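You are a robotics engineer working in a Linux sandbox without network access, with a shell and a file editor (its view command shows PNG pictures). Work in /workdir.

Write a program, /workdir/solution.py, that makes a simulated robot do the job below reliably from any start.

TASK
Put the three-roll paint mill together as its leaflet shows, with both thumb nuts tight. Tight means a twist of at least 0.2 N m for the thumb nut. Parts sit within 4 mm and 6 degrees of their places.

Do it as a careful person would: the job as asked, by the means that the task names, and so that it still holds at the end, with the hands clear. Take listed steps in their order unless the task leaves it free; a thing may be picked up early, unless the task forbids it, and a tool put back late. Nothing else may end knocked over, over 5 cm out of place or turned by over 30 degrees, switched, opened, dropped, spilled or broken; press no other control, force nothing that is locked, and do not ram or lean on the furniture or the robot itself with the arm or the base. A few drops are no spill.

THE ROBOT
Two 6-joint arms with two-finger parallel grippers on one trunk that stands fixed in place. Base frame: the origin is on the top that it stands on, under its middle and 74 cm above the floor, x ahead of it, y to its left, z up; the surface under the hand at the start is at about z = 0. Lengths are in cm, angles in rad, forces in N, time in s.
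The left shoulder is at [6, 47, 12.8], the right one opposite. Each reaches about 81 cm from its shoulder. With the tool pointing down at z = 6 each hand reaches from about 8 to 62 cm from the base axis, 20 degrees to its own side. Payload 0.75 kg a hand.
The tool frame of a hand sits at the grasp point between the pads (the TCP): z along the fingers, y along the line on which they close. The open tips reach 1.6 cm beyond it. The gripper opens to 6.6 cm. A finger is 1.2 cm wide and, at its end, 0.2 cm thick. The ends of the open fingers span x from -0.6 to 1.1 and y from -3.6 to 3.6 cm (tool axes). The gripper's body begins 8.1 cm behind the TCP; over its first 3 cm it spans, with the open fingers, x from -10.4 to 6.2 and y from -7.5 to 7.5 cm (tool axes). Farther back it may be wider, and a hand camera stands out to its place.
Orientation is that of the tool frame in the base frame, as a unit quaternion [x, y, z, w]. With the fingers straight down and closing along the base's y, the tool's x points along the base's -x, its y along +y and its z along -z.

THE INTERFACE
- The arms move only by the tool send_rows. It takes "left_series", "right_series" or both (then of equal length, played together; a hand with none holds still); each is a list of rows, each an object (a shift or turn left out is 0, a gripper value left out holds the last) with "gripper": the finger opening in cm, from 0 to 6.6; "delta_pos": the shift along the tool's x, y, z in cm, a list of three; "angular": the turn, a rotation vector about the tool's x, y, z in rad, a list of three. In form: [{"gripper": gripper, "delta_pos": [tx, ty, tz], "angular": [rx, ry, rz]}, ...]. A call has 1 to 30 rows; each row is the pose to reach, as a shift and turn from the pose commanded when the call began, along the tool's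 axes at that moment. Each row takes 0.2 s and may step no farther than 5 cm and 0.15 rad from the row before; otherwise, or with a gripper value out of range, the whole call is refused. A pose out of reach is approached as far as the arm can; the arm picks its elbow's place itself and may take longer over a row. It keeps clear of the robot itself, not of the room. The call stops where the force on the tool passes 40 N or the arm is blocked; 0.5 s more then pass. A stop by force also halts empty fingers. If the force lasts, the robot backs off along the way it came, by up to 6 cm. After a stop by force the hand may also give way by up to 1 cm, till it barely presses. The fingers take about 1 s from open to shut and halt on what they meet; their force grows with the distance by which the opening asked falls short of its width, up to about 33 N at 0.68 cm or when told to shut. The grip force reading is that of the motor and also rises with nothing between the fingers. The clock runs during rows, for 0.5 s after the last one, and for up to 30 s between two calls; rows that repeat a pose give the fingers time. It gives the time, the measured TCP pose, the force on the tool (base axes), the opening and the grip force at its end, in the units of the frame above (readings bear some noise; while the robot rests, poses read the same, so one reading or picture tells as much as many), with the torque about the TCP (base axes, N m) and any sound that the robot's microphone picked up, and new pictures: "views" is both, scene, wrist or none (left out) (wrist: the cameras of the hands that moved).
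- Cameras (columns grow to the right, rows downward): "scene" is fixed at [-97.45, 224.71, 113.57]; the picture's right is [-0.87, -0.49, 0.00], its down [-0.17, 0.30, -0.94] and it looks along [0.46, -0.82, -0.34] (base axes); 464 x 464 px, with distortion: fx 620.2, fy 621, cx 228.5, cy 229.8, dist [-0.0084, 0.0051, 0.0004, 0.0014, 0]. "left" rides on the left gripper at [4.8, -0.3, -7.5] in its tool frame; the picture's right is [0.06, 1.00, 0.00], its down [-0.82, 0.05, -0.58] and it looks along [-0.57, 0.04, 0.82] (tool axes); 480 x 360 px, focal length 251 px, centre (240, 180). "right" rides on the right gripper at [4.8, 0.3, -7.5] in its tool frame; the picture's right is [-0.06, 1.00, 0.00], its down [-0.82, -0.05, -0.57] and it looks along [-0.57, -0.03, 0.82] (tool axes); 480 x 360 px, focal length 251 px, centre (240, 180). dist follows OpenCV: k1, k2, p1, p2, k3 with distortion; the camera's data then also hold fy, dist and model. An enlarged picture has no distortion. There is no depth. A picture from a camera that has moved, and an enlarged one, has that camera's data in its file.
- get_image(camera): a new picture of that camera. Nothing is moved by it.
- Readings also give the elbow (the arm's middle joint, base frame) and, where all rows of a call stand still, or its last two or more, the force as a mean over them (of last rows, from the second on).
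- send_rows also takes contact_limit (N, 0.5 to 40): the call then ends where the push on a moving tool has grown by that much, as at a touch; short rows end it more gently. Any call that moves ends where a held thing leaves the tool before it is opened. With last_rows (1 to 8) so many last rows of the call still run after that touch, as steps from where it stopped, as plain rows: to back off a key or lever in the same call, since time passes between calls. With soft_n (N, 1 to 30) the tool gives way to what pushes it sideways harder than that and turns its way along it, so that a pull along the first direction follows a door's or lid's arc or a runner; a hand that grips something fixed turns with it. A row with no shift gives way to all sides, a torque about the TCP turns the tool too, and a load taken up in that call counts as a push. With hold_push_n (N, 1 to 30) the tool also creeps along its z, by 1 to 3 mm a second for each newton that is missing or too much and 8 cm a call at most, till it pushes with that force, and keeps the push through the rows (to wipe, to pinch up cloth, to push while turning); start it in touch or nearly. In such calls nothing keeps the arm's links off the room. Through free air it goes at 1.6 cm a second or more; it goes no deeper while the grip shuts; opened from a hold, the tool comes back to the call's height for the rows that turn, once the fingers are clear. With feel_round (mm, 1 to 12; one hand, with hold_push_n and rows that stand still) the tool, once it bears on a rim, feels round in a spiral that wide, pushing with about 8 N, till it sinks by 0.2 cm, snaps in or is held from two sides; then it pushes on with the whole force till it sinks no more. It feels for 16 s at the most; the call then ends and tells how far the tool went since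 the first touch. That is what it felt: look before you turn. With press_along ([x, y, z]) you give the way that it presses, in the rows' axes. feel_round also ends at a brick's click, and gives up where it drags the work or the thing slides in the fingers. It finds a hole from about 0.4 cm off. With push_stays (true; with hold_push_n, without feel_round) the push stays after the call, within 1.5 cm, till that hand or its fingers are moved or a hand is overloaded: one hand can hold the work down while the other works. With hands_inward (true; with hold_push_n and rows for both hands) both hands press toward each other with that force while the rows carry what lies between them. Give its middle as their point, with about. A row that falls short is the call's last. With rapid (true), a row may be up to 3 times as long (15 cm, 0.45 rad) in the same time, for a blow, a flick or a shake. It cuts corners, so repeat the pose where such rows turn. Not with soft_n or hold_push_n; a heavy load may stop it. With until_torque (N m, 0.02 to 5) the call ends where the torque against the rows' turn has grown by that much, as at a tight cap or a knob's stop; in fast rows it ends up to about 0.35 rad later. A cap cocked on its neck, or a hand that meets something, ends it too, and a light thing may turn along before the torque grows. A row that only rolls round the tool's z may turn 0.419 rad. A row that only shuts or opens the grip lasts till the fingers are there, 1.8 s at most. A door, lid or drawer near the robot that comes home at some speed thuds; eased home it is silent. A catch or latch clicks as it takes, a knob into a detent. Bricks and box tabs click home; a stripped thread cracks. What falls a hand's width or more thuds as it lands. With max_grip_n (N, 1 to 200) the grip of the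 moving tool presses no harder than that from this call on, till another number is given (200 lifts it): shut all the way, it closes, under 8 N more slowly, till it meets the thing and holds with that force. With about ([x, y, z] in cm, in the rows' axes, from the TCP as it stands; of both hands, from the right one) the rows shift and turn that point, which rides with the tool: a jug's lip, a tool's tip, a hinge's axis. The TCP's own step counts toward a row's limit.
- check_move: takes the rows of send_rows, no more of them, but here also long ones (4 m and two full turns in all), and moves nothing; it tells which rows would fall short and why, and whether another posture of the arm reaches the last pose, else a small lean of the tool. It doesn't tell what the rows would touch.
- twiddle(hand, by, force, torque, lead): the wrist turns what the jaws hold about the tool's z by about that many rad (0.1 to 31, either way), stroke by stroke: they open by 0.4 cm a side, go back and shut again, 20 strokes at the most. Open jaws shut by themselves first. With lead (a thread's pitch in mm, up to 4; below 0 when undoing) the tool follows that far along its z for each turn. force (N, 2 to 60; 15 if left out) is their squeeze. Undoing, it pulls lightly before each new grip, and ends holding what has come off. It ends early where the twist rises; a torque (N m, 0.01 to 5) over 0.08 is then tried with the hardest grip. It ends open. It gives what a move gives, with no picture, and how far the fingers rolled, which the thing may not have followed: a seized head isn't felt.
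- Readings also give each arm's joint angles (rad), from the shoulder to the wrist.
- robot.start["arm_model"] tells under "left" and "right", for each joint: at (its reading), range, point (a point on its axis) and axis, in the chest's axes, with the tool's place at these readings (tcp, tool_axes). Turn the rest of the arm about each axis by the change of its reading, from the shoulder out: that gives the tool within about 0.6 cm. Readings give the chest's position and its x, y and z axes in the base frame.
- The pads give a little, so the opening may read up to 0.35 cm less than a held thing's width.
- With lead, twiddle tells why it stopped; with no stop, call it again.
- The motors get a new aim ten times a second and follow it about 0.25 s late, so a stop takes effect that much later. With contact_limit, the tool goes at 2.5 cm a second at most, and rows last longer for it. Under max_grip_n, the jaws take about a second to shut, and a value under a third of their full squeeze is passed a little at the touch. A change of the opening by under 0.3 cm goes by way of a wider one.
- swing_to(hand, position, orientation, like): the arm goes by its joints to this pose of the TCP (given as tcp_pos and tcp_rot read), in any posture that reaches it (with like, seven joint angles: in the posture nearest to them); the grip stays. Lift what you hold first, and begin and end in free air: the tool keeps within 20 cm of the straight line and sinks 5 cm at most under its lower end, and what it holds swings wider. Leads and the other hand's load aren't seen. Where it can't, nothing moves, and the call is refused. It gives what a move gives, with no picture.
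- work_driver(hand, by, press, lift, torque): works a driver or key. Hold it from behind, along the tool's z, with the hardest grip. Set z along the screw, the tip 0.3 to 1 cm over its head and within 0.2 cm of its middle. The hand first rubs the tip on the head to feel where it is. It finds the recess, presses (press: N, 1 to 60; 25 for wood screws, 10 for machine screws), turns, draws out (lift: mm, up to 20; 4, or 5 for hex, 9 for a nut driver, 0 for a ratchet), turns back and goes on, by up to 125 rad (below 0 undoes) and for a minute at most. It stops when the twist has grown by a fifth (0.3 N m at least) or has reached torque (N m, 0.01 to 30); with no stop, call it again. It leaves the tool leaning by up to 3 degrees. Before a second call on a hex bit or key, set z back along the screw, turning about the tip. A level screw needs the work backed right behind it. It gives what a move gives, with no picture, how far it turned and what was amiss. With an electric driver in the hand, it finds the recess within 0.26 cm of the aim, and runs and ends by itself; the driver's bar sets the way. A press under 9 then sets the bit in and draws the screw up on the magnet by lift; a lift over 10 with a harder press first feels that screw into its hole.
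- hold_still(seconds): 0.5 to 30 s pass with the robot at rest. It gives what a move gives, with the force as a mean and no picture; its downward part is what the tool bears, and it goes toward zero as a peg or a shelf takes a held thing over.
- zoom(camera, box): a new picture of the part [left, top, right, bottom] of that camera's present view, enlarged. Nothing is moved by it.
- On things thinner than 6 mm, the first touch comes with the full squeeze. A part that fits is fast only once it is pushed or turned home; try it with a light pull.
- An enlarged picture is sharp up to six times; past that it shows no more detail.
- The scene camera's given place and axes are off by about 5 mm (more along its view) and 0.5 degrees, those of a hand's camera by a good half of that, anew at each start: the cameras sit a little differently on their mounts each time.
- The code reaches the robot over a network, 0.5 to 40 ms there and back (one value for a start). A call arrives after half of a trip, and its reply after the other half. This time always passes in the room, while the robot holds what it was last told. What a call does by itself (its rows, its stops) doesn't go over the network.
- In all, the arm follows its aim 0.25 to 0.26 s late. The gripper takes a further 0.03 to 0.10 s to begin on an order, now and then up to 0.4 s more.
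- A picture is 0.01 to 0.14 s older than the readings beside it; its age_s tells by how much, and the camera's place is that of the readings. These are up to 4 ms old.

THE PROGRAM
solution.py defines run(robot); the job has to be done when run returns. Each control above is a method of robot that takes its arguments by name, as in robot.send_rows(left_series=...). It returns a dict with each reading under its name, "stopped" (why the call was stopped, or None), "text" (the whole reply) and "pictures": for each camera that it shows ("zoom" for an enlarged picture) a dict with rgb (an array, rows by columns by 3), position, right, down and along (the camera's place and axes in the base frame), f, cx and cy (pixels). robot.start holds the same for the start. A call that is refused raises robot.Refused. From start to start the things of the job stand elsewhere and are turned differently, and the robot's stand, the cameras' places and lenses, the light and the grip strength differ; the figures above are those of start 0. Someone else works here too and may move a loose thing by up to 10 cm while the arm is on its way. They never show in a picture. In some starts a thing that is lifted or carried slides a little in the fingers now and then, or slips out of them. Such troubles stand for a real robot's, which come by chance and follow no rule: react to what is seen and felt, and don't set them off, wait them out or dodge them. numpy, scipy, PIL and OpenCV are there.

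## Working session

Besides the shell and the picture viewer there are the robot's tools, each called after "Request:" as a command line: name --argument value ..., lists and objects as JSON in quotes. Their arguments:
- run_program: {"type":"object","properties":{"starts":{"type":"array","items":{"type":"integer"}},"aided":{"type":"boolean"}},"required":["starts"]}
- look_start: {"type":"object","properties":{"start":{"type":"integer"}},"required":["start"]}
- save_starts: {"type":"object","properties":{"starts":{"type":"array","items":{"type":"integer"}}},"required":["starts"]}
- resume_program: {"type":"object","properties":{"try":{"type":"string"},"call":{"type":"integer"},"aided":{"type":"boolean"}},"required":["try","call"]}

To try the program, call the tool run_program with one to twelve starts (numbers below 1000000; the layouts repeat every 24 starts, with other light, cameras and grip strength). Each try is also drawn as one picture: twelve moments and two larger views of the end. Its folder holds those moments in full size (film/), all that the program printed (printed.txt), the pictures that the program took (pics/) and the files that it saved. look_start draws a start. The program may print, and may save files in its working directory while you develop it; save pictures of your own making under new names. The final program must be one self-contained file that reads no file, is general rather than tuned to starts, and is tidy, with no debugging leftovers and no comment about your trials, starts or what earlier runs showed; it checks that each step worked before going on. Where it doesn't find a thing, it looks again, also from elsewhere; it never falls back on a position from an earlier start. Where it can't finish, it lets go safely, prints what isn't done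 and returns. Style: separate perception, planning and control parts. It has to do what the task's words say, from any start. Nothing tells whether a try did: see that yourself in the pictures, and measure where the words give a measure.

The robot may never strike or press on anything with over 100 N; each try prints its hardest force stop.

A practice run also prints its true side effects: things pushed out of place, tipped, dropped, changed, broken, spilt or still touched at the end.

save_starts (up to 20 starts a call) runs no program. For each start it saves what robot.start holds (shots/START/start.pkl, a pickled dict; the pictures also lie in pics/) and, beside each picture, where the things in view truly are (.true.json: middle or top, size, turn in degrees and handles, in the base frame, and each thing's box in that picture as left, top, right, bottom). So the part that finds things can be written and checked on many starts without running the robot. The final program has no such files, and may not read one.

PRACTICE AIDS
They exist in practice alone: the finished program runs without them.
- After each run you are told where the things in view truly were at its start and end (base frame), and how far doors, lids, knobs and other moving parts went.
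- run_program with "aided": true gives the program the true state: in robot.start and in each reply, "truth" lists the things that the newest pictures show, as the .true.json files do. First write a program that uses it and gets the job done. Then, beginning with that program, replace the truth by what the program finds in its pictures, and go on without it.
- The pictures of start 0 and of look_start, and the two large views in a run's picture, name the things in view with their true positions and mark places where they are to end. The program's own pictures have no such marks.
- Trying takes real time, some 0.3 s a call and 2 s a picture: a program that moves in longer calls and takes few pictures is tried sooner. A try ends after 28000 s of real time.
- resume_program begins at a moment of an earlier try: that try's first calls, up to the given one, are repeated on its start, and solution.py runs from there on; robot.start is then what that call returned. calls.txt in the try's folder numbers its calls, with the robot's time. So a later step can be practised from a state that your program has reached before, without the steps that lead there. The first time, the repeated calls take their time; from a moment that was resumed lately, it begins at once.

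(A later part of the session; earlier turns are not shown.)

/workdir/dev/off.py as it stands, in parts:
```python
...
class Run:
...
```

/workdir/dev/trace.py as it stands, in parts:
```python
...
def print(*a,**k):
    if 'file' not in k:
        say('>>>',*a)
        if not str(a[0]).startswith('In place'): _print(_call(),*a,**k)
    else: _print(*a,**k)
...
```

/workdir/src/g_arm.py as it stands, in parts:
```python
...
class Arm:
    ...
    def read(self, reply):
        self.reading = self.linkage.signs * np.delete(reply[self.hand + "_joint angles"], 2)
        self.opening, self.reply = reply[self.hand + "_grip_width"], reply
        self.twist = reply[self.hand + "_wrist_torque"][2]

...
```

```bash
cd /workdir; cat src/da_search.py; cat dev/off.py dev/trace.py dev/rec.py dev/build.py
```

```text
# ======================================================================================
# Perception: finding things on the bench
# ======================================================================================

CELL = 0.4


def blur(image, sigma):
    return cv2.GaussianBlur(image, (0, 0), sigma)


def ramp(values, low, high):
    return np.clip((values - low) / (high - low), 0, 1)


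def disc(radius):
    return cv2.getStructuringElement(cv2.MORPH_ELLIPSE, (2 * int(radius) + 1,) * 2)


def materials_of(view, pixels_per_cm):
    """For each of the materials up to PAPER, how much each pixel looks like it, from 0 to 1.

    Against the bench, sheet steel is a little bluer, and granite and paper are a little warmer."""
    soft = blur(view.raw, 1.1)
    tint, brightness = looks(soft)[..., 0], soft.mean(2)
    green = (2 * soft[..., 1] - soft[..., 0] - soft[..., 2]) / (soft.sum(2) + soft[..., 1] + 40)
    light, grain = looks(view.raw)[..., 1], max(1.0, pixels_per_cm / 9)
    rough = blur(cv2.medianBlur(np.abs(blur(light, 0.5 * grain) - blur(light, 1.5 * grain)), 5), grain)
    grey, lit, warm = ramp(np.abs(tint), 0.14, 0.09), ramp(brightness, 55, 85), ramp(tint, -0.12, -0.24)
    bench = ramp(np.abs(tint), 0.022, 0.012) * ramp(rough, 0.03, 0.015) * lit
    speckled = grey * lit * ramp(tint, 0.02, 0.005) * ramp(rough, 0.015, 0.035)
    return [bench, ramp(tint, 0.14, 0.26), warm * ramp(green, 0.01, 0.04),
            grey * ramp(tint, 0.014, 0.028) * ramp(brightness, 25, 45),
            cv2.morphologyEx(speckled, cv2.MORPH_OPEN, disc(0.8 * pixels_per_cm)), grey * ramp(brightness, 105, 70),
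            warm * ramp(green, 0.04, 0.01), 1 - bench]


class Sight:
    """The views of a hand's camera from one posture.  Its pose follows the calibration."""

    def __init__(self, hand, reading, calibration, view):
        self.hand, self.reading, self.calibration, self.views = hand, reading, calibration, [view]

    def camera(self, state=None):
        return self.calibration.camera(self.hand, self.reading, state)

    def placed(self, scene):
        """A scene in the camera's axes."""
        inward = inv(self.camera())
        return [(shape, inward @ place) for shape, place in scene]

    def materials(self):
        return materials_of(self.views[0], self.views[0].f / (self.camera()[2, 3] + 2))

    def agreement(self, shape, place, others):
        """How well the materials suit a shape at a pose in the camera, from -1 to 1, and the
        share of the shape that is in view.  Its main material must not go on beyond its outline."""
        view = self.views[0]
        corners = view.project(apply(place, shape.corners))
        low, high = corners.min(0) - 7, corners.max(0) + 7
        pixels = np.stack(np.meshgrid(*np.linspace(low, high, 44).T), -1)
        rays = view.rays(pixels).reshape(-1, 3)
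        depth, material = (a.reshape(44, 44) for a in cast_scene([(shape, place)], rays)[:2])
        other_depth = cast_scene(others, rays)[0].reshape(44, 44)
        shown = view.holds(pixels) & (depth < other_depth + 0.5)
        size = 1 + 2 * np.round(66 / (high - low)[::-1]).astype(int)
        inner = ndimage.minimum_filter(material, size) == ndimage.maximum_filter(material, size)
        parts = [read_at(self.materials[m], pixels)[shown & inner & (material == m)] for m in range(BLUE, STEEL)]
        weights = np.sqrt([len(part) for part in parts])
        fits = [2 * part.mean() - 1 if len(part) else 0 for part in parts]
        outside = view.holds(pixels) & inner & np.isinf(depth) & np.isinf(other_depth)
        outside &= ndimage.maximum_filter(np.isfinite(depth), 2 * size + 3)
        main = BLUE + weights.argmax()
        spill = (main != PAPER) * read_at(self.materials[main], pixels)[outside].sum() / (outside.sum() + 1)
        return (weights @ fits / (weights.sum() + 1e-9) - 2 * max(0, spill - 0.1),
                shown.sum() / max(1, np.isfinite(depth).sum()))


class Chart:
    """A part of the bench as several sights show it, seen from straight above.

    Only a thing's true height brings the sights into agreement, so drawings on the leaflet do
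    not pass for parts.  What the known `scene` hides or accounts for is left out."""

    def __init__(self, sights, area, scene, cell=CELL):
        self.cells = np.stack(np.meshgrid(*(np.arange(*span, cell) for span in area), indexing="ij"), -1)
        self.sights, self.layers = [], {}
        for sight in sights:
            rays = sight.views[0].rays(sight.views[0].grid(3))
            depth, material, _ = cast_scene(sight.placed(scene), rays.reshape(-1, 3))
            depth = cv2.erode(np.minimum(depth, 1e3).reshape(rays.shape[:2]).astype(np.float32), disc(1))
            self.sights.append((sight, depth, material.reshape(depth.shape)))

    def level(self, height):
        """For each sight: where it has the cells of a level, how steeply it looks down on them
        (0 where they are out of view), and how far behind them the known scene lies."""
        points = np.dstack([self.cells, np.full(self.cells.shape[:2], height)])
        for sight, depth, known in self.sights:
            view, inward = sight.views[0], inv(sight.camera())
            seen = apply(inward, points)
            pixels = view.project(seen)
            steepness = np.maximum(-unit(seen) @ inward[:3, 2], 0) * view.holds(pixels) * (seen[..., 2] > 5)
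            yield sight, known, pixels, steepness, read_at(depth, pixels / 3) - seen[..., 2]

    def layer(self, material, height):
        """The mean share of a material at a level.  It fades where no sight has a say."""
        if (material, height) not in self.layers:
            total, weight = 0, 0.02
            for sight, known, pixels, steepness, behind in self.level(height):
                due = cv2.dilate((known == material).astype(np.float32), disc(1))
                say = steepness ** 4 * (behind > -0.5)
                total = total + say * read_at(sight.materials[material], pixels) * (1 - read_at(due, pixels / 3))
                weight = weight + say
            self.layers[material, height] = (total / weight).astype(np.float32)
        return self.layers[material, height]

    def peaks(self, stencil, count, least=0.25):
        """The places where the chart is most like a stencil: pairs of likeness and pose."""
        scores = np.zeros((len(stencil.yaws), *self.cells.shape[:2]), np.float32)
        for key, (points, weights) in stencil.groups.items():
            for score, yaw in zip(scores, stencil.yaws):
                index = np.round(points @ rot(Z * yaw)[:2, :2].T / CELL).astype(int)
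                reach = np.abs(index).max(0)
                kernel = np.zeros(2 * reach + 1, np.float32)
                np.add.at(kernel, tuple((index + reach).T), weights)
                score += cv2.filter2D(self.layer(*key), -1, kernel, borderType=cv2.BORDER_CONSTANT)
        found = []
        while len(found) < count and scores.max() > least:
            k, i, j = np.unravel_index(scores.argmax(), scores.shape)
            found.append((scores[k, i, j], pose((*self.cells[i, j], 0), rot(Z * stencil.yaws[k])) @ stencil.rest))
            apart = np.linalg.norm(self.cells - self.cells[i, j], axis=2) > stencil.size
            scores[np.abs(wrap(stencil.yaws - stencil.yaws[k])) < 0.9] *= apart
        return found


def resting(shape, rotation=None):
    """The pose of a shape that is turned so and lies on the bench, with its middle over the origin."""
    place = pose(rotation=rotation) @ pose(-shape.centre)
    return shifted(place, -Z * apply(place, shape.corners)[:, 2].min())


class Stencil:
    """What a shape at rest shows from above: its materials at their heights, weighted so that a
    perfect match sums to 1, and a margin in which its main material has to end."""

    MARGIN = 1.2

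    def __init__(self, shape, rotation=None, lift=0.0, yaws=range(0, 360, 10)):
        self.rest = shifted(resting(shape, rotation), lift * Z)
        extent = np.abs(apply(self.rest, shape.corners)).max(0)
        self.yaws, self.size = np.array(yaws) * DEG, max(2.0, 0.7 * extent[:2].max())
        cells = np.stack(np.meshgrid(*(np.arange(-e, e, CELL / 2) for e in extent[:2] + self.MARGIN)), -1)
        eye, inward = Z * 1e4, inv(self.rest)
        rays = (np.dstack([cells, np.zeros(cells.shape[:2])]) - eye).reshape(-1, 3) @ inward[:3, :3].T
        depth, material = (a.reshape(cells.shape[:2]) for a in shape.cast(apply(inward, eye), rays)[:2])
        step = max(1.0, round(extent[2] / 5))
        height = np.round(eye[2] * (1 - np.minimum(depth, 1)) / step) * step
        roots = np.sqrt([(material == m).sum() * (TABLE < m < STEEL) for m in range(HOLE + 1)])
        distance, nearest = ndimage.distance_transform_edt(material != roots.argmax(), CELL / 2, return_indices=True)
        margin = (material == TABLE) & (distance > 0.3) & (distance < self.MARGIN)
        weights = ((roots > 0) / np.maximum(roots, 1))[material] / roots.sum() - 0.7 * margin / margin.sum()
        keys = np.dstack([np.where(margin, roots.argmax(), material), np.where(margin, height[tuple(nearest)], height)])
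        self.groups = {}
        for key in np.unique(keys[weights != 0], axis=0):
            chosen = (keys == key).all(2) & (weights != 0)
            self.groups[int(key[0]), key[1]] = cells[chosen], weights[chosen]


class Clutter:
    """Whatever else stands on the bench: the columns of space that no sight shows to be empty."""

    STEP, LOW, TOP = 0.8, 7, 24

    def __init__(self, sights, area, scene):
        chart = Chart(sights, area, scene, self.STEP)
        bare = {sight: cv2.erode(blur(sight.materials[TABLE], 1.0), disc(2)) for sight in sights}
        columns = [np.ones(chart.cells.shape[:2], bool)]
        for height in np.arange(self.STEP, self.TOP, self.STEP):
            empty, filled = 0, 0
            for sight, _, pixels, steepness, behind in chart.level(height):
                has_say, is_bare = (steepness > 0.4) & (behind > 500), read_at(bare[sight], pixels) > 0.5
                empty, filled = empty + (has_say & is_bare), filled + (has_say & ~is_bare)
            columns.append(columns[-1] & (filled >= 2) & (filled > 4 * empty))
        solid = np.dstack([columns[1], *columns[1:], np.zeros_like(columns[0])])
        solid[0, 0, 0] = True
        self.field = self.STEP * (ndimage.distance_transform_edt(~solid) - ndimage.distance_transform_edt(solid))
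        self.corner = np.append(chart.cells[0, 0], 0)

    def distance(self, points):
        """How far points are from the clutter.  Low down, shadows and the blur round known things
        swell it, so there it counts for less."""
        index = (points - self.corner) / self.STEP
        inner = index.clip(0, np.array(self.field.shape) - 1)
        distance = ndimage.map_coordinates(self.field, inner.T, order=1) + self.STEP * np.linalg.norm(index - inner, axis=1)
        return np.where(points[:, 2] < self.LOW, distance + 1.5, distance + 0.5)


class Finding:
    """Where a shape seems to be; merit runs from 0 to 1."""

    def __init__(self, merit, place):
        self.merit, self.place = merit, place

    def __gt__(self, other):
        return self.merit > other.merit


def examine(sights, shape, place, doubt, scene, most=3):
    """Fit a shape near a pose in the sights that show it best."""
    ranked = []
    for sight in sights:
        camera, view = sight.camera(), sight.views[0]
        centre = apply(inv(camera) @ place, shape.centre)
        if centre[2] > 5 and view.holds(view.project(apply(inv(camera) @ place, shape.corners))).mean() > 0.3:
            shown = sight.agreement(shape, inv(camera) @ place, sight.placed(scene))[1]
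            ranked.append((shown ** 2 * max(0.1, -unit(centre) @ camera[2, :3]) / np.linalg.norm(centre), sight))
    merits, places, weights = [], [], []
    for weight, sight in sorted(ranked, key=lambda entry: -entry[0])[:most]:
        camera, others = sight.camera(), sight.placed(scene)
        fit = seek_shape(shape, inv(camera) @ place, doubt, sight.views, others)
        agreement, shown = sight.agreement(shape, fit.place, others)
        merits.append(fit.score * max(agreement, 0) * min(1, 2 * shown))
        places.append(to_step(inv(place) @ camera @ fit.place))
        weights.append(weight + 1e-9)
    if not merits:
        return Finding(0.0, place)
    step = np.average(places, 0, np.multiply(weights, np.square(merits) + 1e-6))
    return Finding(np.average(merits, weights=weights), place @ to_pose(step))


class Pattern:
    """How to look for a shape: the merit that a finding needs, the ways in which the shape may
    rest, and how far it may be from these."""

    def __init__(self, shape, least, doubt, *stencils):
        self.shape, self.least, self.doubt = shape, least, doubt
        self.stencils = [Stencil(shape, **options) for options in stencils or [{}]]

    def examine(self, sights, place, scene):
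        return examine(sights, self.shape, place, turned_about_centre(self.doubt, self.shape, place), scene)

    def search(self, sights, area, scene, hints=(), count=6):
        """The best place for the shape in an area of the bench or at some hinted poses, or None."""
        chart = Chart(sights, area, scene)
        peaks = sorted((peak for s in self.stencils for peak in chart.peaks(s, count)), key=lambda peak: -peak[0])
        places = [place for likeness, place in peaks[:2 * count] if likeness > 0.6 * peaks[0][0]]
        best = Finding(0.0, None)
        for place in [*hints, *places]:
            best = max(best, self.examine(sights, place, scene))
        if best.merit > 0:
            best = max(best, self.examine(sights, best.place, scene))
        return best if best.merit > self.least else None


def turned_about_centre(doubt, shape, place):
    """A covariance given about a shape's middle and along the bench's axes, in the shape's own axes."""
    return carry(doubt, pose(shape.centre, place[:3, :3].T))


def around(point, reach):
    return [(middle - reach, middle + reach) for middle in point[:2]]


# Parts are sought in this order, so that a roll with more gears can't pass for one with fewer.
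ON_BENCH = spread((0.5, 0.5, 0.15), (1, 1, 5))
PATTERNS = {CRANK: Pattern(CRANK_ON_POST, 0.25, ON_BENCH),
            **{kind: Pattern(kind.shape, 0.15, spread(0.5, 5), {"lift": -0.3}, {"lift": 0.8}) for kind in ROLLS},
            **{kind: Pattern(kind.shape, 0.25, ON_BENCH) for kind in (CHUTE, HOPPER, COMB)},
            NUT: Pattern(NUT.shape, 0.4, ON_BENCH, {"yaws": [0]})}
FRAME_PATTERN = Pattern(FRAME, 0.3, spread(1.0, 5))
BOARD_PATTERN = Pattern(BOARD, 0.4, spread((2, 2, 0.3), (0.5, 1, 5)), *({"yaws": [yaw]} for yaw in (-7, 0, 7)))
import glob,pickle,json,sys,os,time
for _f in sorted(glob.glob('/workdir/src/*.py'))+['/workdir/dev/rec.py']: exec(compile(open(_f).read(),_f,'exec'))
from PIL import Image
class Run:
    def __init__(s,name):
        s.dir=f"/workdir/runs/{name}"; s.log,s.notes=pickle.load(open(s.dir+'/log.pkl','rb'))
        s.files=sorted(glob.glob(s.dir+'/pics/*.png'),key=lambda f:int(os.path.basename(f).split('_')[0]))
        s.files=s.files[len(s.log[0][2]['pictures']):]
        s.index={}; k=0
        for i,(n,kw,r) in enumerate(s.log):
            if i==0: continue
            for c in sorted(r['pictures']): s.index[i,c]=s.files[k] if k<len(s.files) else None; k+=1
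    def pic(s,i):
        c,p=list(s.log[i][2]['pictures'].items())[0]; return dict(p,rgb=np.array(Image.open(s.index[i,c]).convert('RGB')))
    def reply(s,i):
        r=dict(s.log[i][2]); r['pictures']={c:dict(p,rgb=np.array(Image.open(s.index[i,c] if i else f'{s.dir}/pics/000_{c}.png').convert('RGB'))) for c,p in r['pictures'].items()}; return r
    def truth(s,i,name): return [(t['centre'],t['yaw'],t['tilt']) for t in s.log[i][2].get('truth') or [] if name in t['name']]
def draw(view,items,others=(),scale=1,rot180=True):
    im=np.clip(view.raw,0,255).astype(np.uint8)
    if scale!=1: im=cv2.resize(im,None,fx=scale,fy=scale,interpolation=cv2.INTER_CUBIC)
    for k,(shape,place) in enumerate(items):
        e=Edges(shape,place,view,list(others)+[x for j,x in enumerate(items) if j!=k])
        if not len(e): continue
        e.search(3)
        ok=((e.quality>0.3)&(np.abs(e.offsets)<1.3)).any(1)
        for p,o in zip(e.pixels,ok):
            cv2.circle(im,tuple(int(round(v)) for v in ((p+0.5)*scale-0.5)*8),8,(0,255,0) if o else (255,0,0),-1,cv2.LINE_AA,3)
    return np.ascontiguousarray(im[::-1,::-1]) if rot180 else im
def save(ims,cols,out='/tmp/m0.png',scale=1):
    h=max(i.shape[0] for i in ims); w=max(i.shape[1] for i in ims); rows=(len(ims)+cols-1)//cols
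    M=np.zeros((rows*h,cols*w,3),np.uint8)
    for k,i in enumerate(ims): M[k//cols*h:k//cols*h+i.shape[0],k%cols*w:k%cols*w+i.shape[1]]=i
    if scale!=1: M=cv2.resize(M,None,fx=scale,fy=scale,interpolation=cv2.INTER_AREA)
    Image.fromarray(M).save(out)
def show(R,calls,cols=3,scale=1):
    ims=[]
    for i in calls:
        im=np.ascontiguousarray(R.pic(i)['rgb'][::-1,::-1]); cv2.putText(im,str(i),(5,20),0,0.7,(255,0,0),2); ims.append(im)
    save(ims,cols,scale=scale)
KINDS={k.name:k for k in LEAFLET_ORDER}
class Fake: pass
def offline(path):
    d=pickle.load(open('/workdir/runs/'+path+'.pkl','rb')); robot=Fake(); robot.start=d['start']; c=Job(robot); w=c.world
    c.calibration.state,c.calibration.covariance=d['state'],d['cov']; w.post=d['post']; w.frame_found=True; w.leaflet=d['leaf']; w.clutter=Clutter.__new__(Clutter); w.clutter.__dict__=d['clutter']
    for n,p,s in d['things']:
        t=Thing(KINDS[n],p); t.seat=s; w.things.append(t)
    for a,(sl,rep,g) in zip(c.arms,d['arms']): a.slack=sl; a.read(rep); a.gains=g
    return c
def armat(R,c,i):
    hand=R.log[i][1]['camera']; arm=c.left if hand=='left' else c.right
    while hand+'_joint angles' not in R.log[i][2]: i-=1
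    arm.read(R.log[i][2]); return arm
def fits(R,calls,tags=None,cols=3,base=0,scale=1):
    ims=[]; shapes={k.name:k.shape for k in LEAFLET_ORDER}; shapes.update(frame=FRAME,post=POST)
    for c in calls:
        for i,t,n in R.notes:
            if t=='fit' and i+base==c and (tags is None or n['tag2'] in tags):
                v=View(R.pic(n['call']),n['gains'],(finger_shape(round(n['opening'],1)),inv(n['mount'])))
                im=draw(v,[(shapes[n['shape']],n['place'])],[(shapes[a],p) for a,p in n['others']],scale=scale); cv2.putText(im,'%d %s'%(c,n['tag2']),(5,20),0,0.7,(255,255,0),2); ims.append(im)
    save(ims,cols)
import sys
def _t(name,near=None):
    L=[t for t in LOG[-1][2].get('truth') or [] if t['name']==TRUE_NAMES[name]]
    if near is not None: L.sort(key=lambda t:np.linalg.norm(np.array(t['centre'])-near))
    return ('%s y%d t%d'%(L[0]['centre'],L[0]['yaw'],L[0]['tilt']) if L else '-')
def _call(): return len(LOG)-1+BASE[0]
BASE=[0]; OUT=open('trace.txt','w',buffering=1)
def say(*a): print('%d'%_call(),*a,file=OUT)
_print=print
def print(*a,**k):
    if 'file' not in k:
        say('>>>',*a)
        if not str(a[0]).startswith('In place'): _print(_call(),*a,**k)
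    else: _print(*a,**k)
def wrap_method(cls,name,after=None,before=None):
    f=getattr(cls,name)
    def g(self,*a,**k):
        b=before(self,*a,**k) if before else None
        r=f(self,*a,**k)
        if after: after(self,r,b,*a,**k)
        return r
    setattr(cls,name,g)
def yawof(k,p): return wrap(heading(p)-(np.pi/2 if k is not CRANK else -np.pi/2))/DEG
LAST=[None]
_seek=seek_shape
def seek_shape(shape,guess,cov,views,others=(),**kw):
    f=_seek(shape,guess,cov,views,others,**kw); LAST[0]=(shape,guess,f,others,f.place.copy()); return f
def lastfit(tag):
    shape,guess,f,others,pl=LAST[0]; d=to_step(inv(guess@pose(shape.centre))@pl@pose(shape.centre))
    names={k.shape:k.name for k in LEAFLET_ORDER}; names.update({FRAME:'frame',POST:'post'})
    note('fit',tag2=tag,shape=names.get(shape),guess=guess,place=pl,others=[(names[s],p) for s,p in others if s in names],**VIEW[0])
    return 's%.2f n%d d%s %s'%(f.score,f.count,d[:3],np.degrees(d[3:]).round(1))
VIEW=[None]
def _looked(arm,s,b,*a,**k):
    s.call=len(LOG)-len(s.views); VIEW[0]=dict(call=s.call,nviews=len(s.views),gains=arm.gains,opening=arm.opening,mount=arm.calibration.mount(arm.hand),camera=s.camera())
wrap_method(Arm,'look',_looked)
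wrap_method(Arm,'send',lambda arm,r,b,*a,**k: r and say('   STOP',r[:110],arm.reply[arm.hand+'_wrist_force']))
wrap_method(Cell,'fit_frame',lambda c,r,b,arm,s,least=0.45,seen_at=None: least<0.4 and say('   frame',r,lastfit('frame')))
wrap_method(Cell,'survey',lambda c,r,b,*a: say('SURVEY',[(t.kind.name[:5],t.centre.round().tolist()) for t in c.world.loose()],c.calibration.state[:3]))
def _refind(c,r,b,th,sights,reach):
    if reach==16 or not r or gap(b,th.place)[0]>1.5: say('  refind' if reach==16 else '  neighbour',th.kind.name,r,'m%.2f'%MERIT[0],th.centre,'y%d'%yawof(th.kind,th.place),'moved %.1f'%gap(b,th.place)[0],'true',_t(th.kind.name,th.centre))
MERIT=[0]
wrap_method(Pattern,'search',lambda p,r,b,*a,**k: MERIT.__setitem__(0,r.merit if r else 0))
wrap_method(Cell,'refind',_refind,lambda c,th,*a: th.place.copy())
wrap_method(Handler,'measure',lambda c,f,b,arm,th,d: say('   measure',lastfit('measure'),'a%.2f'%f.agreement,apply(f.place,th.kind.shape.centre),'y%d'%yawof(th.kind,f.place),'true',_t(th.kind.name,apply(f.place,th.kind.shape.centre))))
def _held(c,r,b,arm,d):
    k=arm.held.kind; p=arm.tool@arm.in_hand; e=apply(p,k.shape.centre); say('   held',lastfit('held'),'w',arm.opening,e,'y%d'%yawof(k,p),'true',_t(k.name,e))
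wrap_method(Handler,'fit_held',_held)
wrap_method(Handler,'take',None,lambda c,th,t: say('TAKE',th.kind.name,t.arm.hand,'slant %d'%(slant(th.place@t.grip.tool)/DEG),'at',apply(t.grip.tool,(0.4,0,1.6)),'open',t.opening,'cost %.1f'%t.cost,'out',np.array(t.way_out).round(1).tolist()))
wrap_method(Handler,'seat',None,lambda c,arm,tr: say(' SEAT short %.1f'%tr.short))
wrap_method(Handler,'set_down',None,lambda c,arm,p: say(' SET DOWN',p[:3,3]))
wrap_method(Handler,'misfit',lambda c,r,b,*a: say('   misfit left %.2f across %.2f angle %.1f'%(r[0],r[1],r[2]/DEG)))
AIM=[None]
wrap_method(Handler,'feel_in',lambda *a: AIM.__setitem__(0,None),lambda c,arm,aim,*a: AIM.__setitem__(0,aim))
wrap_method(Arm,'trace',lambda arm,r,b,poses,**k: AIM[0] is not None and say('    rub' if len(poses)>5 else '    push',(poses[-1]-AIM[0])[:3,3],'->',(arm.tool-AIM[0])[:3,3],arm.reply[arm.hand+'_wrist_force']))
wrap_method(Handler,'stroke',lambda c,r,b,arm,hold,h,roll,**k: (k or h<0.5) and say('   stroke h%.1f'%h,'q6 %.2f'%arm.joints[5],(arm.tool@inv(hold)-c.stud)[:3,3],'w',arm.opening,'T',arm.twist,arm.reply[arm.hand+'_wrist_force']))
wrap_method(Handler,'tightness',lambda c,r,b,arm: say('  tightness %.2f'%r))
def _ck(c,kind,seat=None):
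    n=sum(t.seat is not None for t in c.world.things); w=c.world
    if any(a.held for a in c.arms) or (n,kind) in DONE: return
    DONE.add((n,kind))
    pickle.dump(dict(start=START[0],state=c.calibration.state,cov=c.calibration.covariance,post=w.post,leaf=w.leaflet,clutter=w.clutter.__dict__,
        things=[(t.kind.name,t.place,t.seat) for t in w.things],arms=[(a.slack,a.reply,a.gains) for a in c.arms],call=_call()),open(f'ck{n}{"" if kind else "c"}.pkl','wb'))
    say('CHECKPOINT',n,'call',_call())
Job.ATTEMPTS=3
DONE=set(); START=[None]
wrap_method(Job,'mount',None,_ck); wrap_method(Job,'clear_frame',None,lambda c:_ck(c,None))
def restore(robot,path):
    d=pickle.load(open('/workdir/runs/'+path+'.pkl','rb')); robot.start=START[0]=d['start']; c=Job(robot); BASE[0]=d['call']; w=c.world
    c.calibration.state,c.calibration.covariance=d['state'],d['cov']; w.post=d['post']; w.frame_found=True; w.leaflet=d['leaf']; w.clutter=Clutter.__new__(Clutter); w.clutter.__dict__=d['clutter']
    for n,p,s in d['things']:
        t=Thing([k for k in LEAFLET_ORDER if k.name==n][0],p); t.seat=s; w.things.append(t)
    for a,(sl,rep,g) in zip(c.arms,d['arms']): a.slack=sl; a.read(rep); a.gains=g
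    return c
_run=run
@recorded
def run(robot):
    START[0]=robot.start; _run(robot)
import pickle, time, traceback
np.set_printoptions(suppress=True, precision=2, linewidth=200)
LOG=[]; TRUTH={}; NOTES=[]
class Recorder:
    def __init__(s, robot):
        s._r=robot; s.start=robot.start; s.Refused=robot.Refused; s._keep('start',{},robot.start)
    def _keep(s,name,kw,r):
        d={k:v for k,v in r.items() if k!='pictures'}
        d['pictures']={c:{k:v for k,v in p.items() if k!='rgb'} for c,p in (r.get('pictures') or {}).items()}
        LOG.append((name,kw,d))
        for t in r.get('truth') or []:
            c=np.array(t['centre']); L=TRUTH.setdefault(t['name'],[])
            if t['name'] in('bearing comb','thumb nut'): L[:]=[o for o in L if np.linalg.norm(c-o['centre'])>1.5]+[t]
            else: L[:]=[t]
    def __getattr__(s,name):
        def call(**kw):
            r=getattr(s._r,name)(**kw); s._keep(name,kw,r); return r
        return call
def note(tag,**kw): NOTES.append((len(LOG)-1,tag,kw))
TRUE_NAMES={'two-gear roll':'two-gear roll','brass-gear roll':'brass-gear roll','black-gear roll':'black-gear roll','bearing comb':'bearing comb','thumb nut':'thumb nut','hopper':'steel hopper','apron chute':'steel apron chute','crank':'roll mill crank'}
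def true_pose(kind,t):
    return pose(t['centre'],rot(Z*np.radians(t['yaw']+(90 if kind is not CRANK else -90))))@pose(-kind.shape.centre)
def last_truth(kind,near=None):
    L=[t for t in LOG[-1][2].get('truth') or [] if t['name']==TRUE_NAMES[kind.name]]
    if near is not None: L.sort(key=lambda t:np.linalg.norm(np.array(t['centre'])-near))
    return L[0] if L else None
def fmt(p): return '%s %s'%(p[:3,3],np.degrees(rotvec(p[:3,:3])).round(1))
def recorded(f):
    def run(robot):
        t=time.process_time()
        try: f(Recorder(robot))
        except Exception: print(traceback.format_exc()[-900:])
        finally: pickle.dump((LOG,NOTES),open('log.pkl','wb')); print('cpu %.0f'%(time.process_time()-t))
    return run
import sys,glob
src=''.join(open(f).read().rstrip('\n')+'\n\n\n' for f in sorted(glob.glob('/workdir/src/*.py'))).rstrip('\n')+'\n'
for f in sys.argv[1:]: src+='\n\n'+open('/workdir/dev/'+f+'.py').read()
open('/workdir/solution.py','w').write(src)
```

```bash
cd /workdir; ls runs | tail -20; ls runs/031_start9 | head -30; sed -n 1,5p runs/031_start9/calls.txt | cut -c1-300; grep -n -i "leant\|robot's body\|meet" runs/031_start*/calls.txt | cut -c1-420 | head -20
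```

```text
025_start1
025_start10
025_start14
025_start15
025_start16
025_start19
025_start2
025_start3
025_start4
025_start5
025_start9
026_start0
027_start1
028_start1
029_start1
030_start1
031_start0
031_start2
031_start5
031_start9
calls.txt
ck0.pkl
ck0c.pkl
ck1.pkl
ck2.pkl
ck3.pkl
ck4.pkl
ck5.pkl
ck6.pkl
ck7.pkl
ck8.pkl
film
film.png
log.pkl
pics
printed.txt
solution.py
trace.txt
1 0.1 s get_image
2 0.1 s zoom
3 3.7 s send_rows
4 3.7 s get_image
5 6.4 s send_rows
```

```bash
cd /workdir; cat > /tmp/a.py <<'E'
exec(open('/workdir/dev/off.py').read())
R=Run('031_start9')
for i in range(696,706):
    n,kw,r=R.log[i]
    print(i,n,{k:(len(v) if k.endswith('series') else v) for k,v in kw.items()}, r.get('right_joint angles'), r.get('right_elbow'), r.get('right_tcp_pos'), r.get('right_wrist_force'))
print(R.log[702][2]['text'][:1500])
print(R.log[702][2].keys())
print(json.dumps(R.log[0][2]['arm_model']['right']))
E
python3 /tmp/a.py
```

```text
696 send_rows {'left_series': 3} [0.574, -0.651, 0.0, 2.674, -0.042, 1.079, -0.63] [-5.3, -54.3, 40.32] [18.45, -39.77, 7.23] [1.1, -0.5, 2.4]
697 send_rows {'right_series': 3} [0.572, -0.705, 0.0, 2.627, -0.037, 1.173, -0.639] [-6.47, -55.08, 39.51] [18.3, -39.83, 9.25] [-2.1, 1.6, -3.6]
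698 send_rows {'right_series': 3} [0.572, -0.759, 0.0, 2.58, -0.035, 1.258, -0.639] [-7.7, -55.8, 38.69] [18.12, -39.97, 11.33] [0.4, -0.9, -3.9]
699 send_rows {'right_series': 3} [0.572, -0.798, 0.0, 2.517, -0.035, 1.34, -0.641] [-8.48, -56.41, 38.0] [18.11, -40.01, 13.68] [-0.4, -0.2, -3.3]
700 send_rows {'right_series': 3} [0.578, -0.831, 0.0, 2.457, -0.038, 1.417, -0.634] [-9.21, -56.9, 37.41] [17.93, -40.12, 15.87] [0.4, -1.3, -4.5]
701 send_rows {'right_series': 3} [0.578, -0.841, 0.0, 2.395, -0.038, 1.484, -0.634] [-9.42, -57.12, 37.22] [17.88, -40.14, 17.94] [4.5, 2.3, -3.6]
702 send_rows {'right_series': 3} [0.578, -0.845, 0.0, 2.332, -0.038, 1.553, -0.634] [-9.5, -57.1, 37.2] [17.68, -40.28, 19.81] [7.9, 1.7, -3.2]
703 send_rows {'right_series': 3} [0.578, -0.845, 0.0, 2.327, -0.038, 1.555, -0.627] [-9.5, -57.1, 37.2] [17.73, -40.27, 19.97] [7.5, 1.8, -2.8]Traceback (most recent call last):
  File "/tmp/a.py", line 4, in <module>
    n,kw,r=R.log[i]
           ~~~~~^^^
IndexError: list index out of range
```

```bash
cd /workdir; cat > /tmp/a.py <<'E'
exec(open('/workdir/dev/off.py').read())
R=Run('031_start9')
print(R.log[702][2]['text'][:900])
print(R.log[702][2].keys())
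print(json.dumps(R.log[0][2]['arm_model']['right']))
print(R.log[0][2]['chest position'])
for i,(n,kw,r) in enumerate(R.log):
    ks=[k for k in r if 'reach' in k or 'leant' in k or 'lean' in k]
    if ks and i>0: print(i,[(k,str(r[k])[:90]) for k in ks], r.get('right_joint angles'))
E
python3 /tmp/a.py; cat runs/031_start9/printed.txt | head -20
```

```text
time: 1167.0
left_tcp_pos: [33.78, 47.41, 31.83]
left_tcp_rot: [-0.005, 1.0, -0.013, 0.013]
left_wrist_force: [-0.5, 0.2, -1.4]
left_wrist_torque: [0.0, 0.0, 0.03]
left_grip_width: 6.59
left_gripper_force: 0.1
left_joint angles: [-0.033, -0.244, 0.0, 1.529, 0.028, 1.833, -0.016]
left_elbow: [4.49, 47.01, 43.39]
right_tcp_pos: [17.68, -40.28, 19.81]
right_tcp_rot: [-0.567, 0.822, -0.02, 0.05]
right_wrist_force: [7.9, 1.7, -3.2]
right_wrist_torque: [0.01, -0.03, 0.08]
right_grip_width: 2.34
right_gripper_force: 0.0
right_joint angles: [0.578, -0.845, 0.0, 2.332, -0.038, 1.553, -0.634]
right_elbow: [-9.5, -57.1, 37.2]
right joints allow a turn about the tool's z of: [3.665, -2.443]
the right upper arm leant on something, up to 14 N
chest position: [-0.01, 0.0, 12.81]
chest axes: [[1.0, 0.0, -0.0001], [0.0, 1.0, -0.0002], [0.0001, 0.0002, 1.0]]
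dict_keys(['stopped', 'text', 'time', 'left_tcp_pos', 'left_tcp_rot', 'left_wrist_force', 'left_wrist_torque', 'left_grip_width', 'left_gripper_force', 'left_joint angles', 'left_elbow', 'right_tcp_pos', 'right_tcp_rot', 'right_wrist_force', 'right_wrist_torque', 'right_grip_width', 'right_gripper_force', 'right_joint angles', 'right_elbow', "right joints allow a turn about the tool's z of", 'the right upper arm leant on something, up to 14 N', 'chest position', 'chest axes', 'truth', 'pictures'])
{"at": [0.25988, -0.1412, 0.0, 1.44199, -0.00192, 1.8607, 0.25744], "range": [[-3.05433, 3.05433], [-1.81514, 1.22173], [0.0, 0.0], [0.03491, 3.10669], [-3.05433, 3.05433], [-1.8326, 2.19911], [-3.05433, 3.05433]], "point": [[6.0, -47.0, -4.8], [6.0, -47.0, 0.0], [6.0, -47.0, 0.0], [7.62, -46.57, 30.54], [26.25, -41.62, 35.88], [35.56, -39.14, 38.55], [35.36, -39.21, 28.07]], "axis": [[0.0, 0.0, 1.0], [-0.257, 0.9664, 0.0], [0.0, 0.0, 0.0], [-0.257, 0.9664, 0.0], [0.9314, 0.2477, 0.2667], [-0.2565, 0.9666, -0.0019], [-0.0187, -0.0069, -0.9998]], "slides": [false, false, false, false, false, false, false], "tcp": [35.19, -39.28, 18.57], "tool_axes": [[-0.9998, -0.0011, 0.0179], [-0.0012, 1.0, -0.0069], [-0.0179, -0.0069, -0.9998]]}
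[-0.01, 0.0, 12.81]
620 [('right hand out of reach, approached as far as the arm can', "row 14 (row 14: the arm would meet the robot's body; short by 0.6 cm and 0.017 rad)")] [0.492, -0.7, 0.0, 2.623, -0.002, 1.148, -0.733]
623 [('right hand out of reach, approached as far as the arm can', "row 1 (row 1: the arm would meet the robot's body; short by 1.2 cm and 0.017 rad)")] [0.494, -0.7, 0.0, 2.625, -0.002, 1.148, -0.731]
624 [('right hand out of reach, approached as far as the arm can', "row 1 (row 1: the arm would meet the robot's body; short by 1.2 cm and 0.017 rad)")] [0.494, -0.7, 0.0, 2.625, -0.002, 1.148, -0.731]
625 [('right hand out of reach, approached as far as the arm can', "row 1 (row 1: the arm would meet the robot's body; short by 1.3 cm and 0.017 rad)")] [0.494, -0.696, 0.0, 2.625, -0.002, 1.145, -0.731]
626 [('right hand out of reach, approached as far as the arm can', "row 1 (row 1: the arm would meet the robot's body; short by 1.4 cm and 0.017 rad)")] [0.494, -0.696, 0.0, 2.625, -0.002, 1.145, -0.731]
629 [('right hand out of reach, approached as far as the arm can', "row 1 (row 1: the arm would meet the robot's body; short by 1.2 cm and 0.017 rad)")] [0.501, -0.698, 0.0, 2.627, -0.007, 1.145, -0.721]
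630 [('right hand out of reach, approached as far as the arm can', "row 2 (row 2: the arm would meet the robot's body; short by 0.4 cm and 0.0 rad)")] [0.538, -0.66, 0.0, 2.676, -0.014, 1.07, -0.679]
631 [('right hand out of reach, approached as far as the arm can', "row 1 (row 1: the arm would meet the robot's body; short by 0.9 cm and 0.017 rad)")] [0.538, -0.66, 0.0, 2.677, -0.014, 1.068, -0.679]
632 [('right hand out of reach, approached as far as the arm can', "row 1 (row 1: the arm would meet the robot's body; short by 0.9 cm and 0.017 rad)")] [0.538, -0.66, 0.0, 2.677, -0.014, 1.068, -0.679]
633 [('right hand out of reach, approached as far as the arm can', "row 1 (row 1: the arm would meet the robot's body; short by 0.4 cm and 0.0 rad)")] [0.538, -0.66, 0.0, 2.677, -0.014, 1.068, -0.679]
634 [('right hand out of reach, approached as far as the arm can', "row 1 (row 1: the arm would meet the robot's body; short by 0.5 cm and 0.0 rad)")] [0.539, -0.66, 0.0, 2.677, -0.014, 1.068, -0.679]
635 [('right hand out of reach, approached as far as the arm can', "row 1 (row 1: the arm would meet the robot's body; short by 0.6 cm and 0.0 rad)")] [0.539, -0.66, 0.0, 2.679, -0.014, 1.068, -0.679]
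650 [('right hand out of reach, approached as far as the arm can', "row 12 (row 12: the arm would meet the robot's body; short by 0.5 cm and 0.017 rad)")] [0.546, -0.674, 0.0, 2.621, -0.031, 1.143, -0.66]
653 [('right hand out of reach, approached as far as the arm can', "row 1 (row 1: the arm would meet the robot's body; short by 1.5 cm and 0.017 rad)")] [0.546, -0.675, 0.0, 2.623, -0.031, 1.143, -0.66]
654 [('right hand out of reach, approached as far as the arm can', "row 1 (row 1: the arm would meet the robot's body; short by 1.2 cm and 0.0 rad)")] [0.546, -0.675, 0.0, 2.623, -0.031, 1.143, -0.66]
655 [('right hand out of reach, approached as far as the arm can', "row 1 (row 1: the arm would meet the robot's body; short by 1.2 cm and 0.0 rad)")] [0.546, -0.675, 0.0, 2.623, -0.031, 1.143, -0.66]
656 [('right hand out of reach, approached as far as the arm can', "row 1 (row 1: the arm would meet the robot's body; short by 1.1 cm and 0.0 rad)")] [0.546, -0.675, 0.0, 2.623, -0.031, 1.143, -0.66]
659 [('right hand out of reach, approached as far as the arm can', "row 1 (row 1: the arm would meet the robot's body; short by 1.2 cm and 0.0 rad)")] [0.553, -0.675, 0.0, 2.625, -0.038, 1.145, -0.649]
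660 [('right hand out of reach, approached as far as the arm can', "row 2 (row 2: the arm would meet the robot's body; short by 0.4 cm and 0.0 rad)")] [0.555, -0.648, 0.0, 2.669, -0.031, 1.08, -0.651]
661 [('right hand out of reach, approached as far as the arm can', "row 1 (row 1: the arm would meet the robot's body; short by 0.9 cm and 0.0 rad)")] [0.555, -0.648, 0.0, 2.669, -0.031, 1.08, -0.651]
662 [('right hand out of reach, approached as far as the arm can', "row 1 (row 1: the arm would meet the robot's body; short by 0.9 cm and 0.0 rad)")] [0.555, -0.648, 0.0, 2.669, -0.031, 1.08, -0.651]
663 [('right hand out of reach, approached as far as the arm can', "row 1 (row 1: the arm would meet the robot's body; short by 0.5 cm and 0.0 rad)")] [0.555, -0.648, 0.0, 2.67, -0.031, 1.08, -0.651]
664 [('right hand out of reach, approached as far as the arm can', "row 1 (row 1: the arm would meet the robot's body; short by 0.6 cm and 0.0 rad)")] [0.555, -0.648, 0.0, 2.67, -0.031, 1.079, -0.651]
665 [('right hand out of reach, approached as far as the arm can', "row 1 (row 1: the arm would meet the robot's body; short by 0.6 cm and 0.0 rad)")] [0.555, -0.648, 0.0, 2.67, -0.031, 1.079, -0.651]
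683 [('right hand out of reach, approached as far as the arm can', "row 1 (row 1: the arm would meet the robot's body; short by 1.4 cm and 0.017 rad)")] [0.564, -0.684, 0.0, 2.621, -0.04, 1.154, -0.639]
684 [('right hand out of reach, approached as far as the arm can', "row 1 (row 1: the arm would meet the robot's body; short by 1.2 cm and 0.017 rad)")] [0.564, -0.684, 0.0, 2.621, -0.04, 1.154, -0.639]
685 [('right hand out of reach, approached as far as the arm can', "row 1 (row 1: the arm would meet the robot's body; short by 1.1 cm and 0.017 rad)")] [0.564, -0.684, 0.0, 2.621, -0.04, 1.154, -0.639]
686 [('right hand out of reach, approached as far as the arm can', "row 1 (row 1: the arm would meet the robot's body; short by 1.3 cm and 0.017 rad)")] [0.564, -0.684, 0.0, 2.621, -0.04, 1.154, -0.639]
689 [('right hand out of reach, approached as far as the arm can', "row 1 (row 1: the arm would meet the robot's body; short by 1.1 cm and 0.017 rad)")] [0.571, -0.686, 0.0, 2.623, -0.042, 1.154, -0.63]
690 [('right hand out of reach, approached as far as the arm can', "row 2 (row 2: the arm would meet the robot's body; short by 0.6 cm and 0.0 rad)")] [0.574, -0.653, 0.0, 2.67, -0.042, 1.079, -0.63]
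691 [('right hand out of reach, approached as far as the arm can', "row 1 (row 1: the arm would meet the robot's body; short by 0.9 cm and 0.017 rad)")] [0.574, -0.653, 0.0, 2.672, -0.042, 1.079, -0.63]
692 [('right hand out of reach, approached as far as the arm can', "row 1 (row 1: the arm would meet the robot's body; short by 0.9 cm and 0.017 rad)")] [0.574, -0.653, 0.0, 2.672, -0.042, 1.079, -0.63]
693 [('right hand out of reach, approached as far as the arm can', "row 1 (row 1: the arm would meet the robot's body; short by 0.5 cm and 0.0 rad)")] [0.574, -0.653, 0.0, 2.674, -0.042, 1.079, -0.63]
694 [('right hand out of reach, approached as far as the arm can', "row 1 (row 1: the arm would meet the robot's body; short by 0.5 cm and 0.0 rad)")] [0.574, -0.651, 0.0, 2.674, -0.042, 1.079, -0.63]
695 [('right hand out of reach, approached as far as the arm can', "row 1 (row 1: the arm would meet the robot's body; short by 0.6 cm and 0.0 rad)")] [0.574, -0.651, 0.0, 2.674, -0.042, 1.079, -0.63]
701 [('the right upper arm leant on something, up to 10 N', '')] [0.578, -0.841, 0.0, 2.395, -0.038, 1.484, -0.634]
702 [('the right upper arm leant on something, up to 14 N', '')] [0.578, -0.845, 0.0, 2.332, -0.038, 1.553, -0.634]
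703 [('the right upper arm leant on something, up to 16 N', '')] [0.578, -0.845, 0.0, 2.327, -0.038, 1.555, -0.627]
635 Trouble: the fingers met something on their way to the apron chute
665 Trouble: the fingers met something on their way to the apron chute
695 Trouble: the fingers met something on their way to the apron chute
703 e 2173, in run
    START[0]=robot.start; _run(robot)
                          ~~~~^^^^^^^
  File "solution.py", line 2057, in run
    Job(robot).assemble()
    ~~~~~~~~~~~~~~~~~~~^^
  File "solution.py", line 2044, in assemble
    self.finish()
    ~~~~~~~~~~~^^
  File "solution.py", line 2050, in finish
    self.persist(self.mount, kind, seat)
    ~~~~~~~~~~~~^^^^^^^^^^^^^^^^^^^^^^^^
  File "solution.py", line 2035, in persist
    return step(*arguments)
  File "solution.py", line 2114, in g
    r=f(self,*a,**k)
  File "solution.py", line 2006, in mount
```

View /workdir/runs/031_start9/pics/000_scene.png

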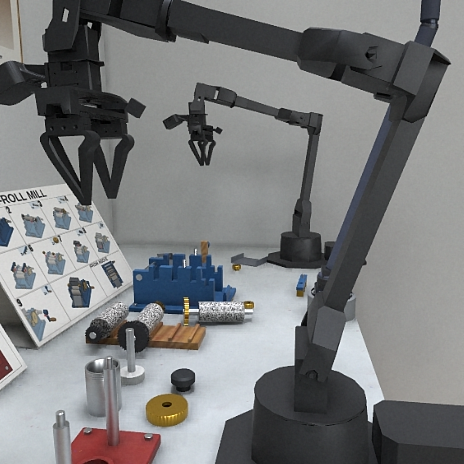

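```bash
cd /workdir; ls runs/031_start9/film; python3 -c "
from PIL import Image
import glob
for f in sorted(glob.glob('runs/031_start9/film/*'))[-3:]: print(f, Image.open(f).size)
"
```

```text
00_0s.png
01_41s.png
02_86s.png
03_116s.png
04_193s.png
05_277s.png
06_384s.png
07_534s.png
08_740s.png
09_866s.png
10_1013s.png
11_1169s.png
runs/031_start9/film/09_866s.png (640, 400)
runs/031_start9/film/10_1013s.png (640, 400)
runs/031_start9/film/11_1169s.png (640, 400)
```

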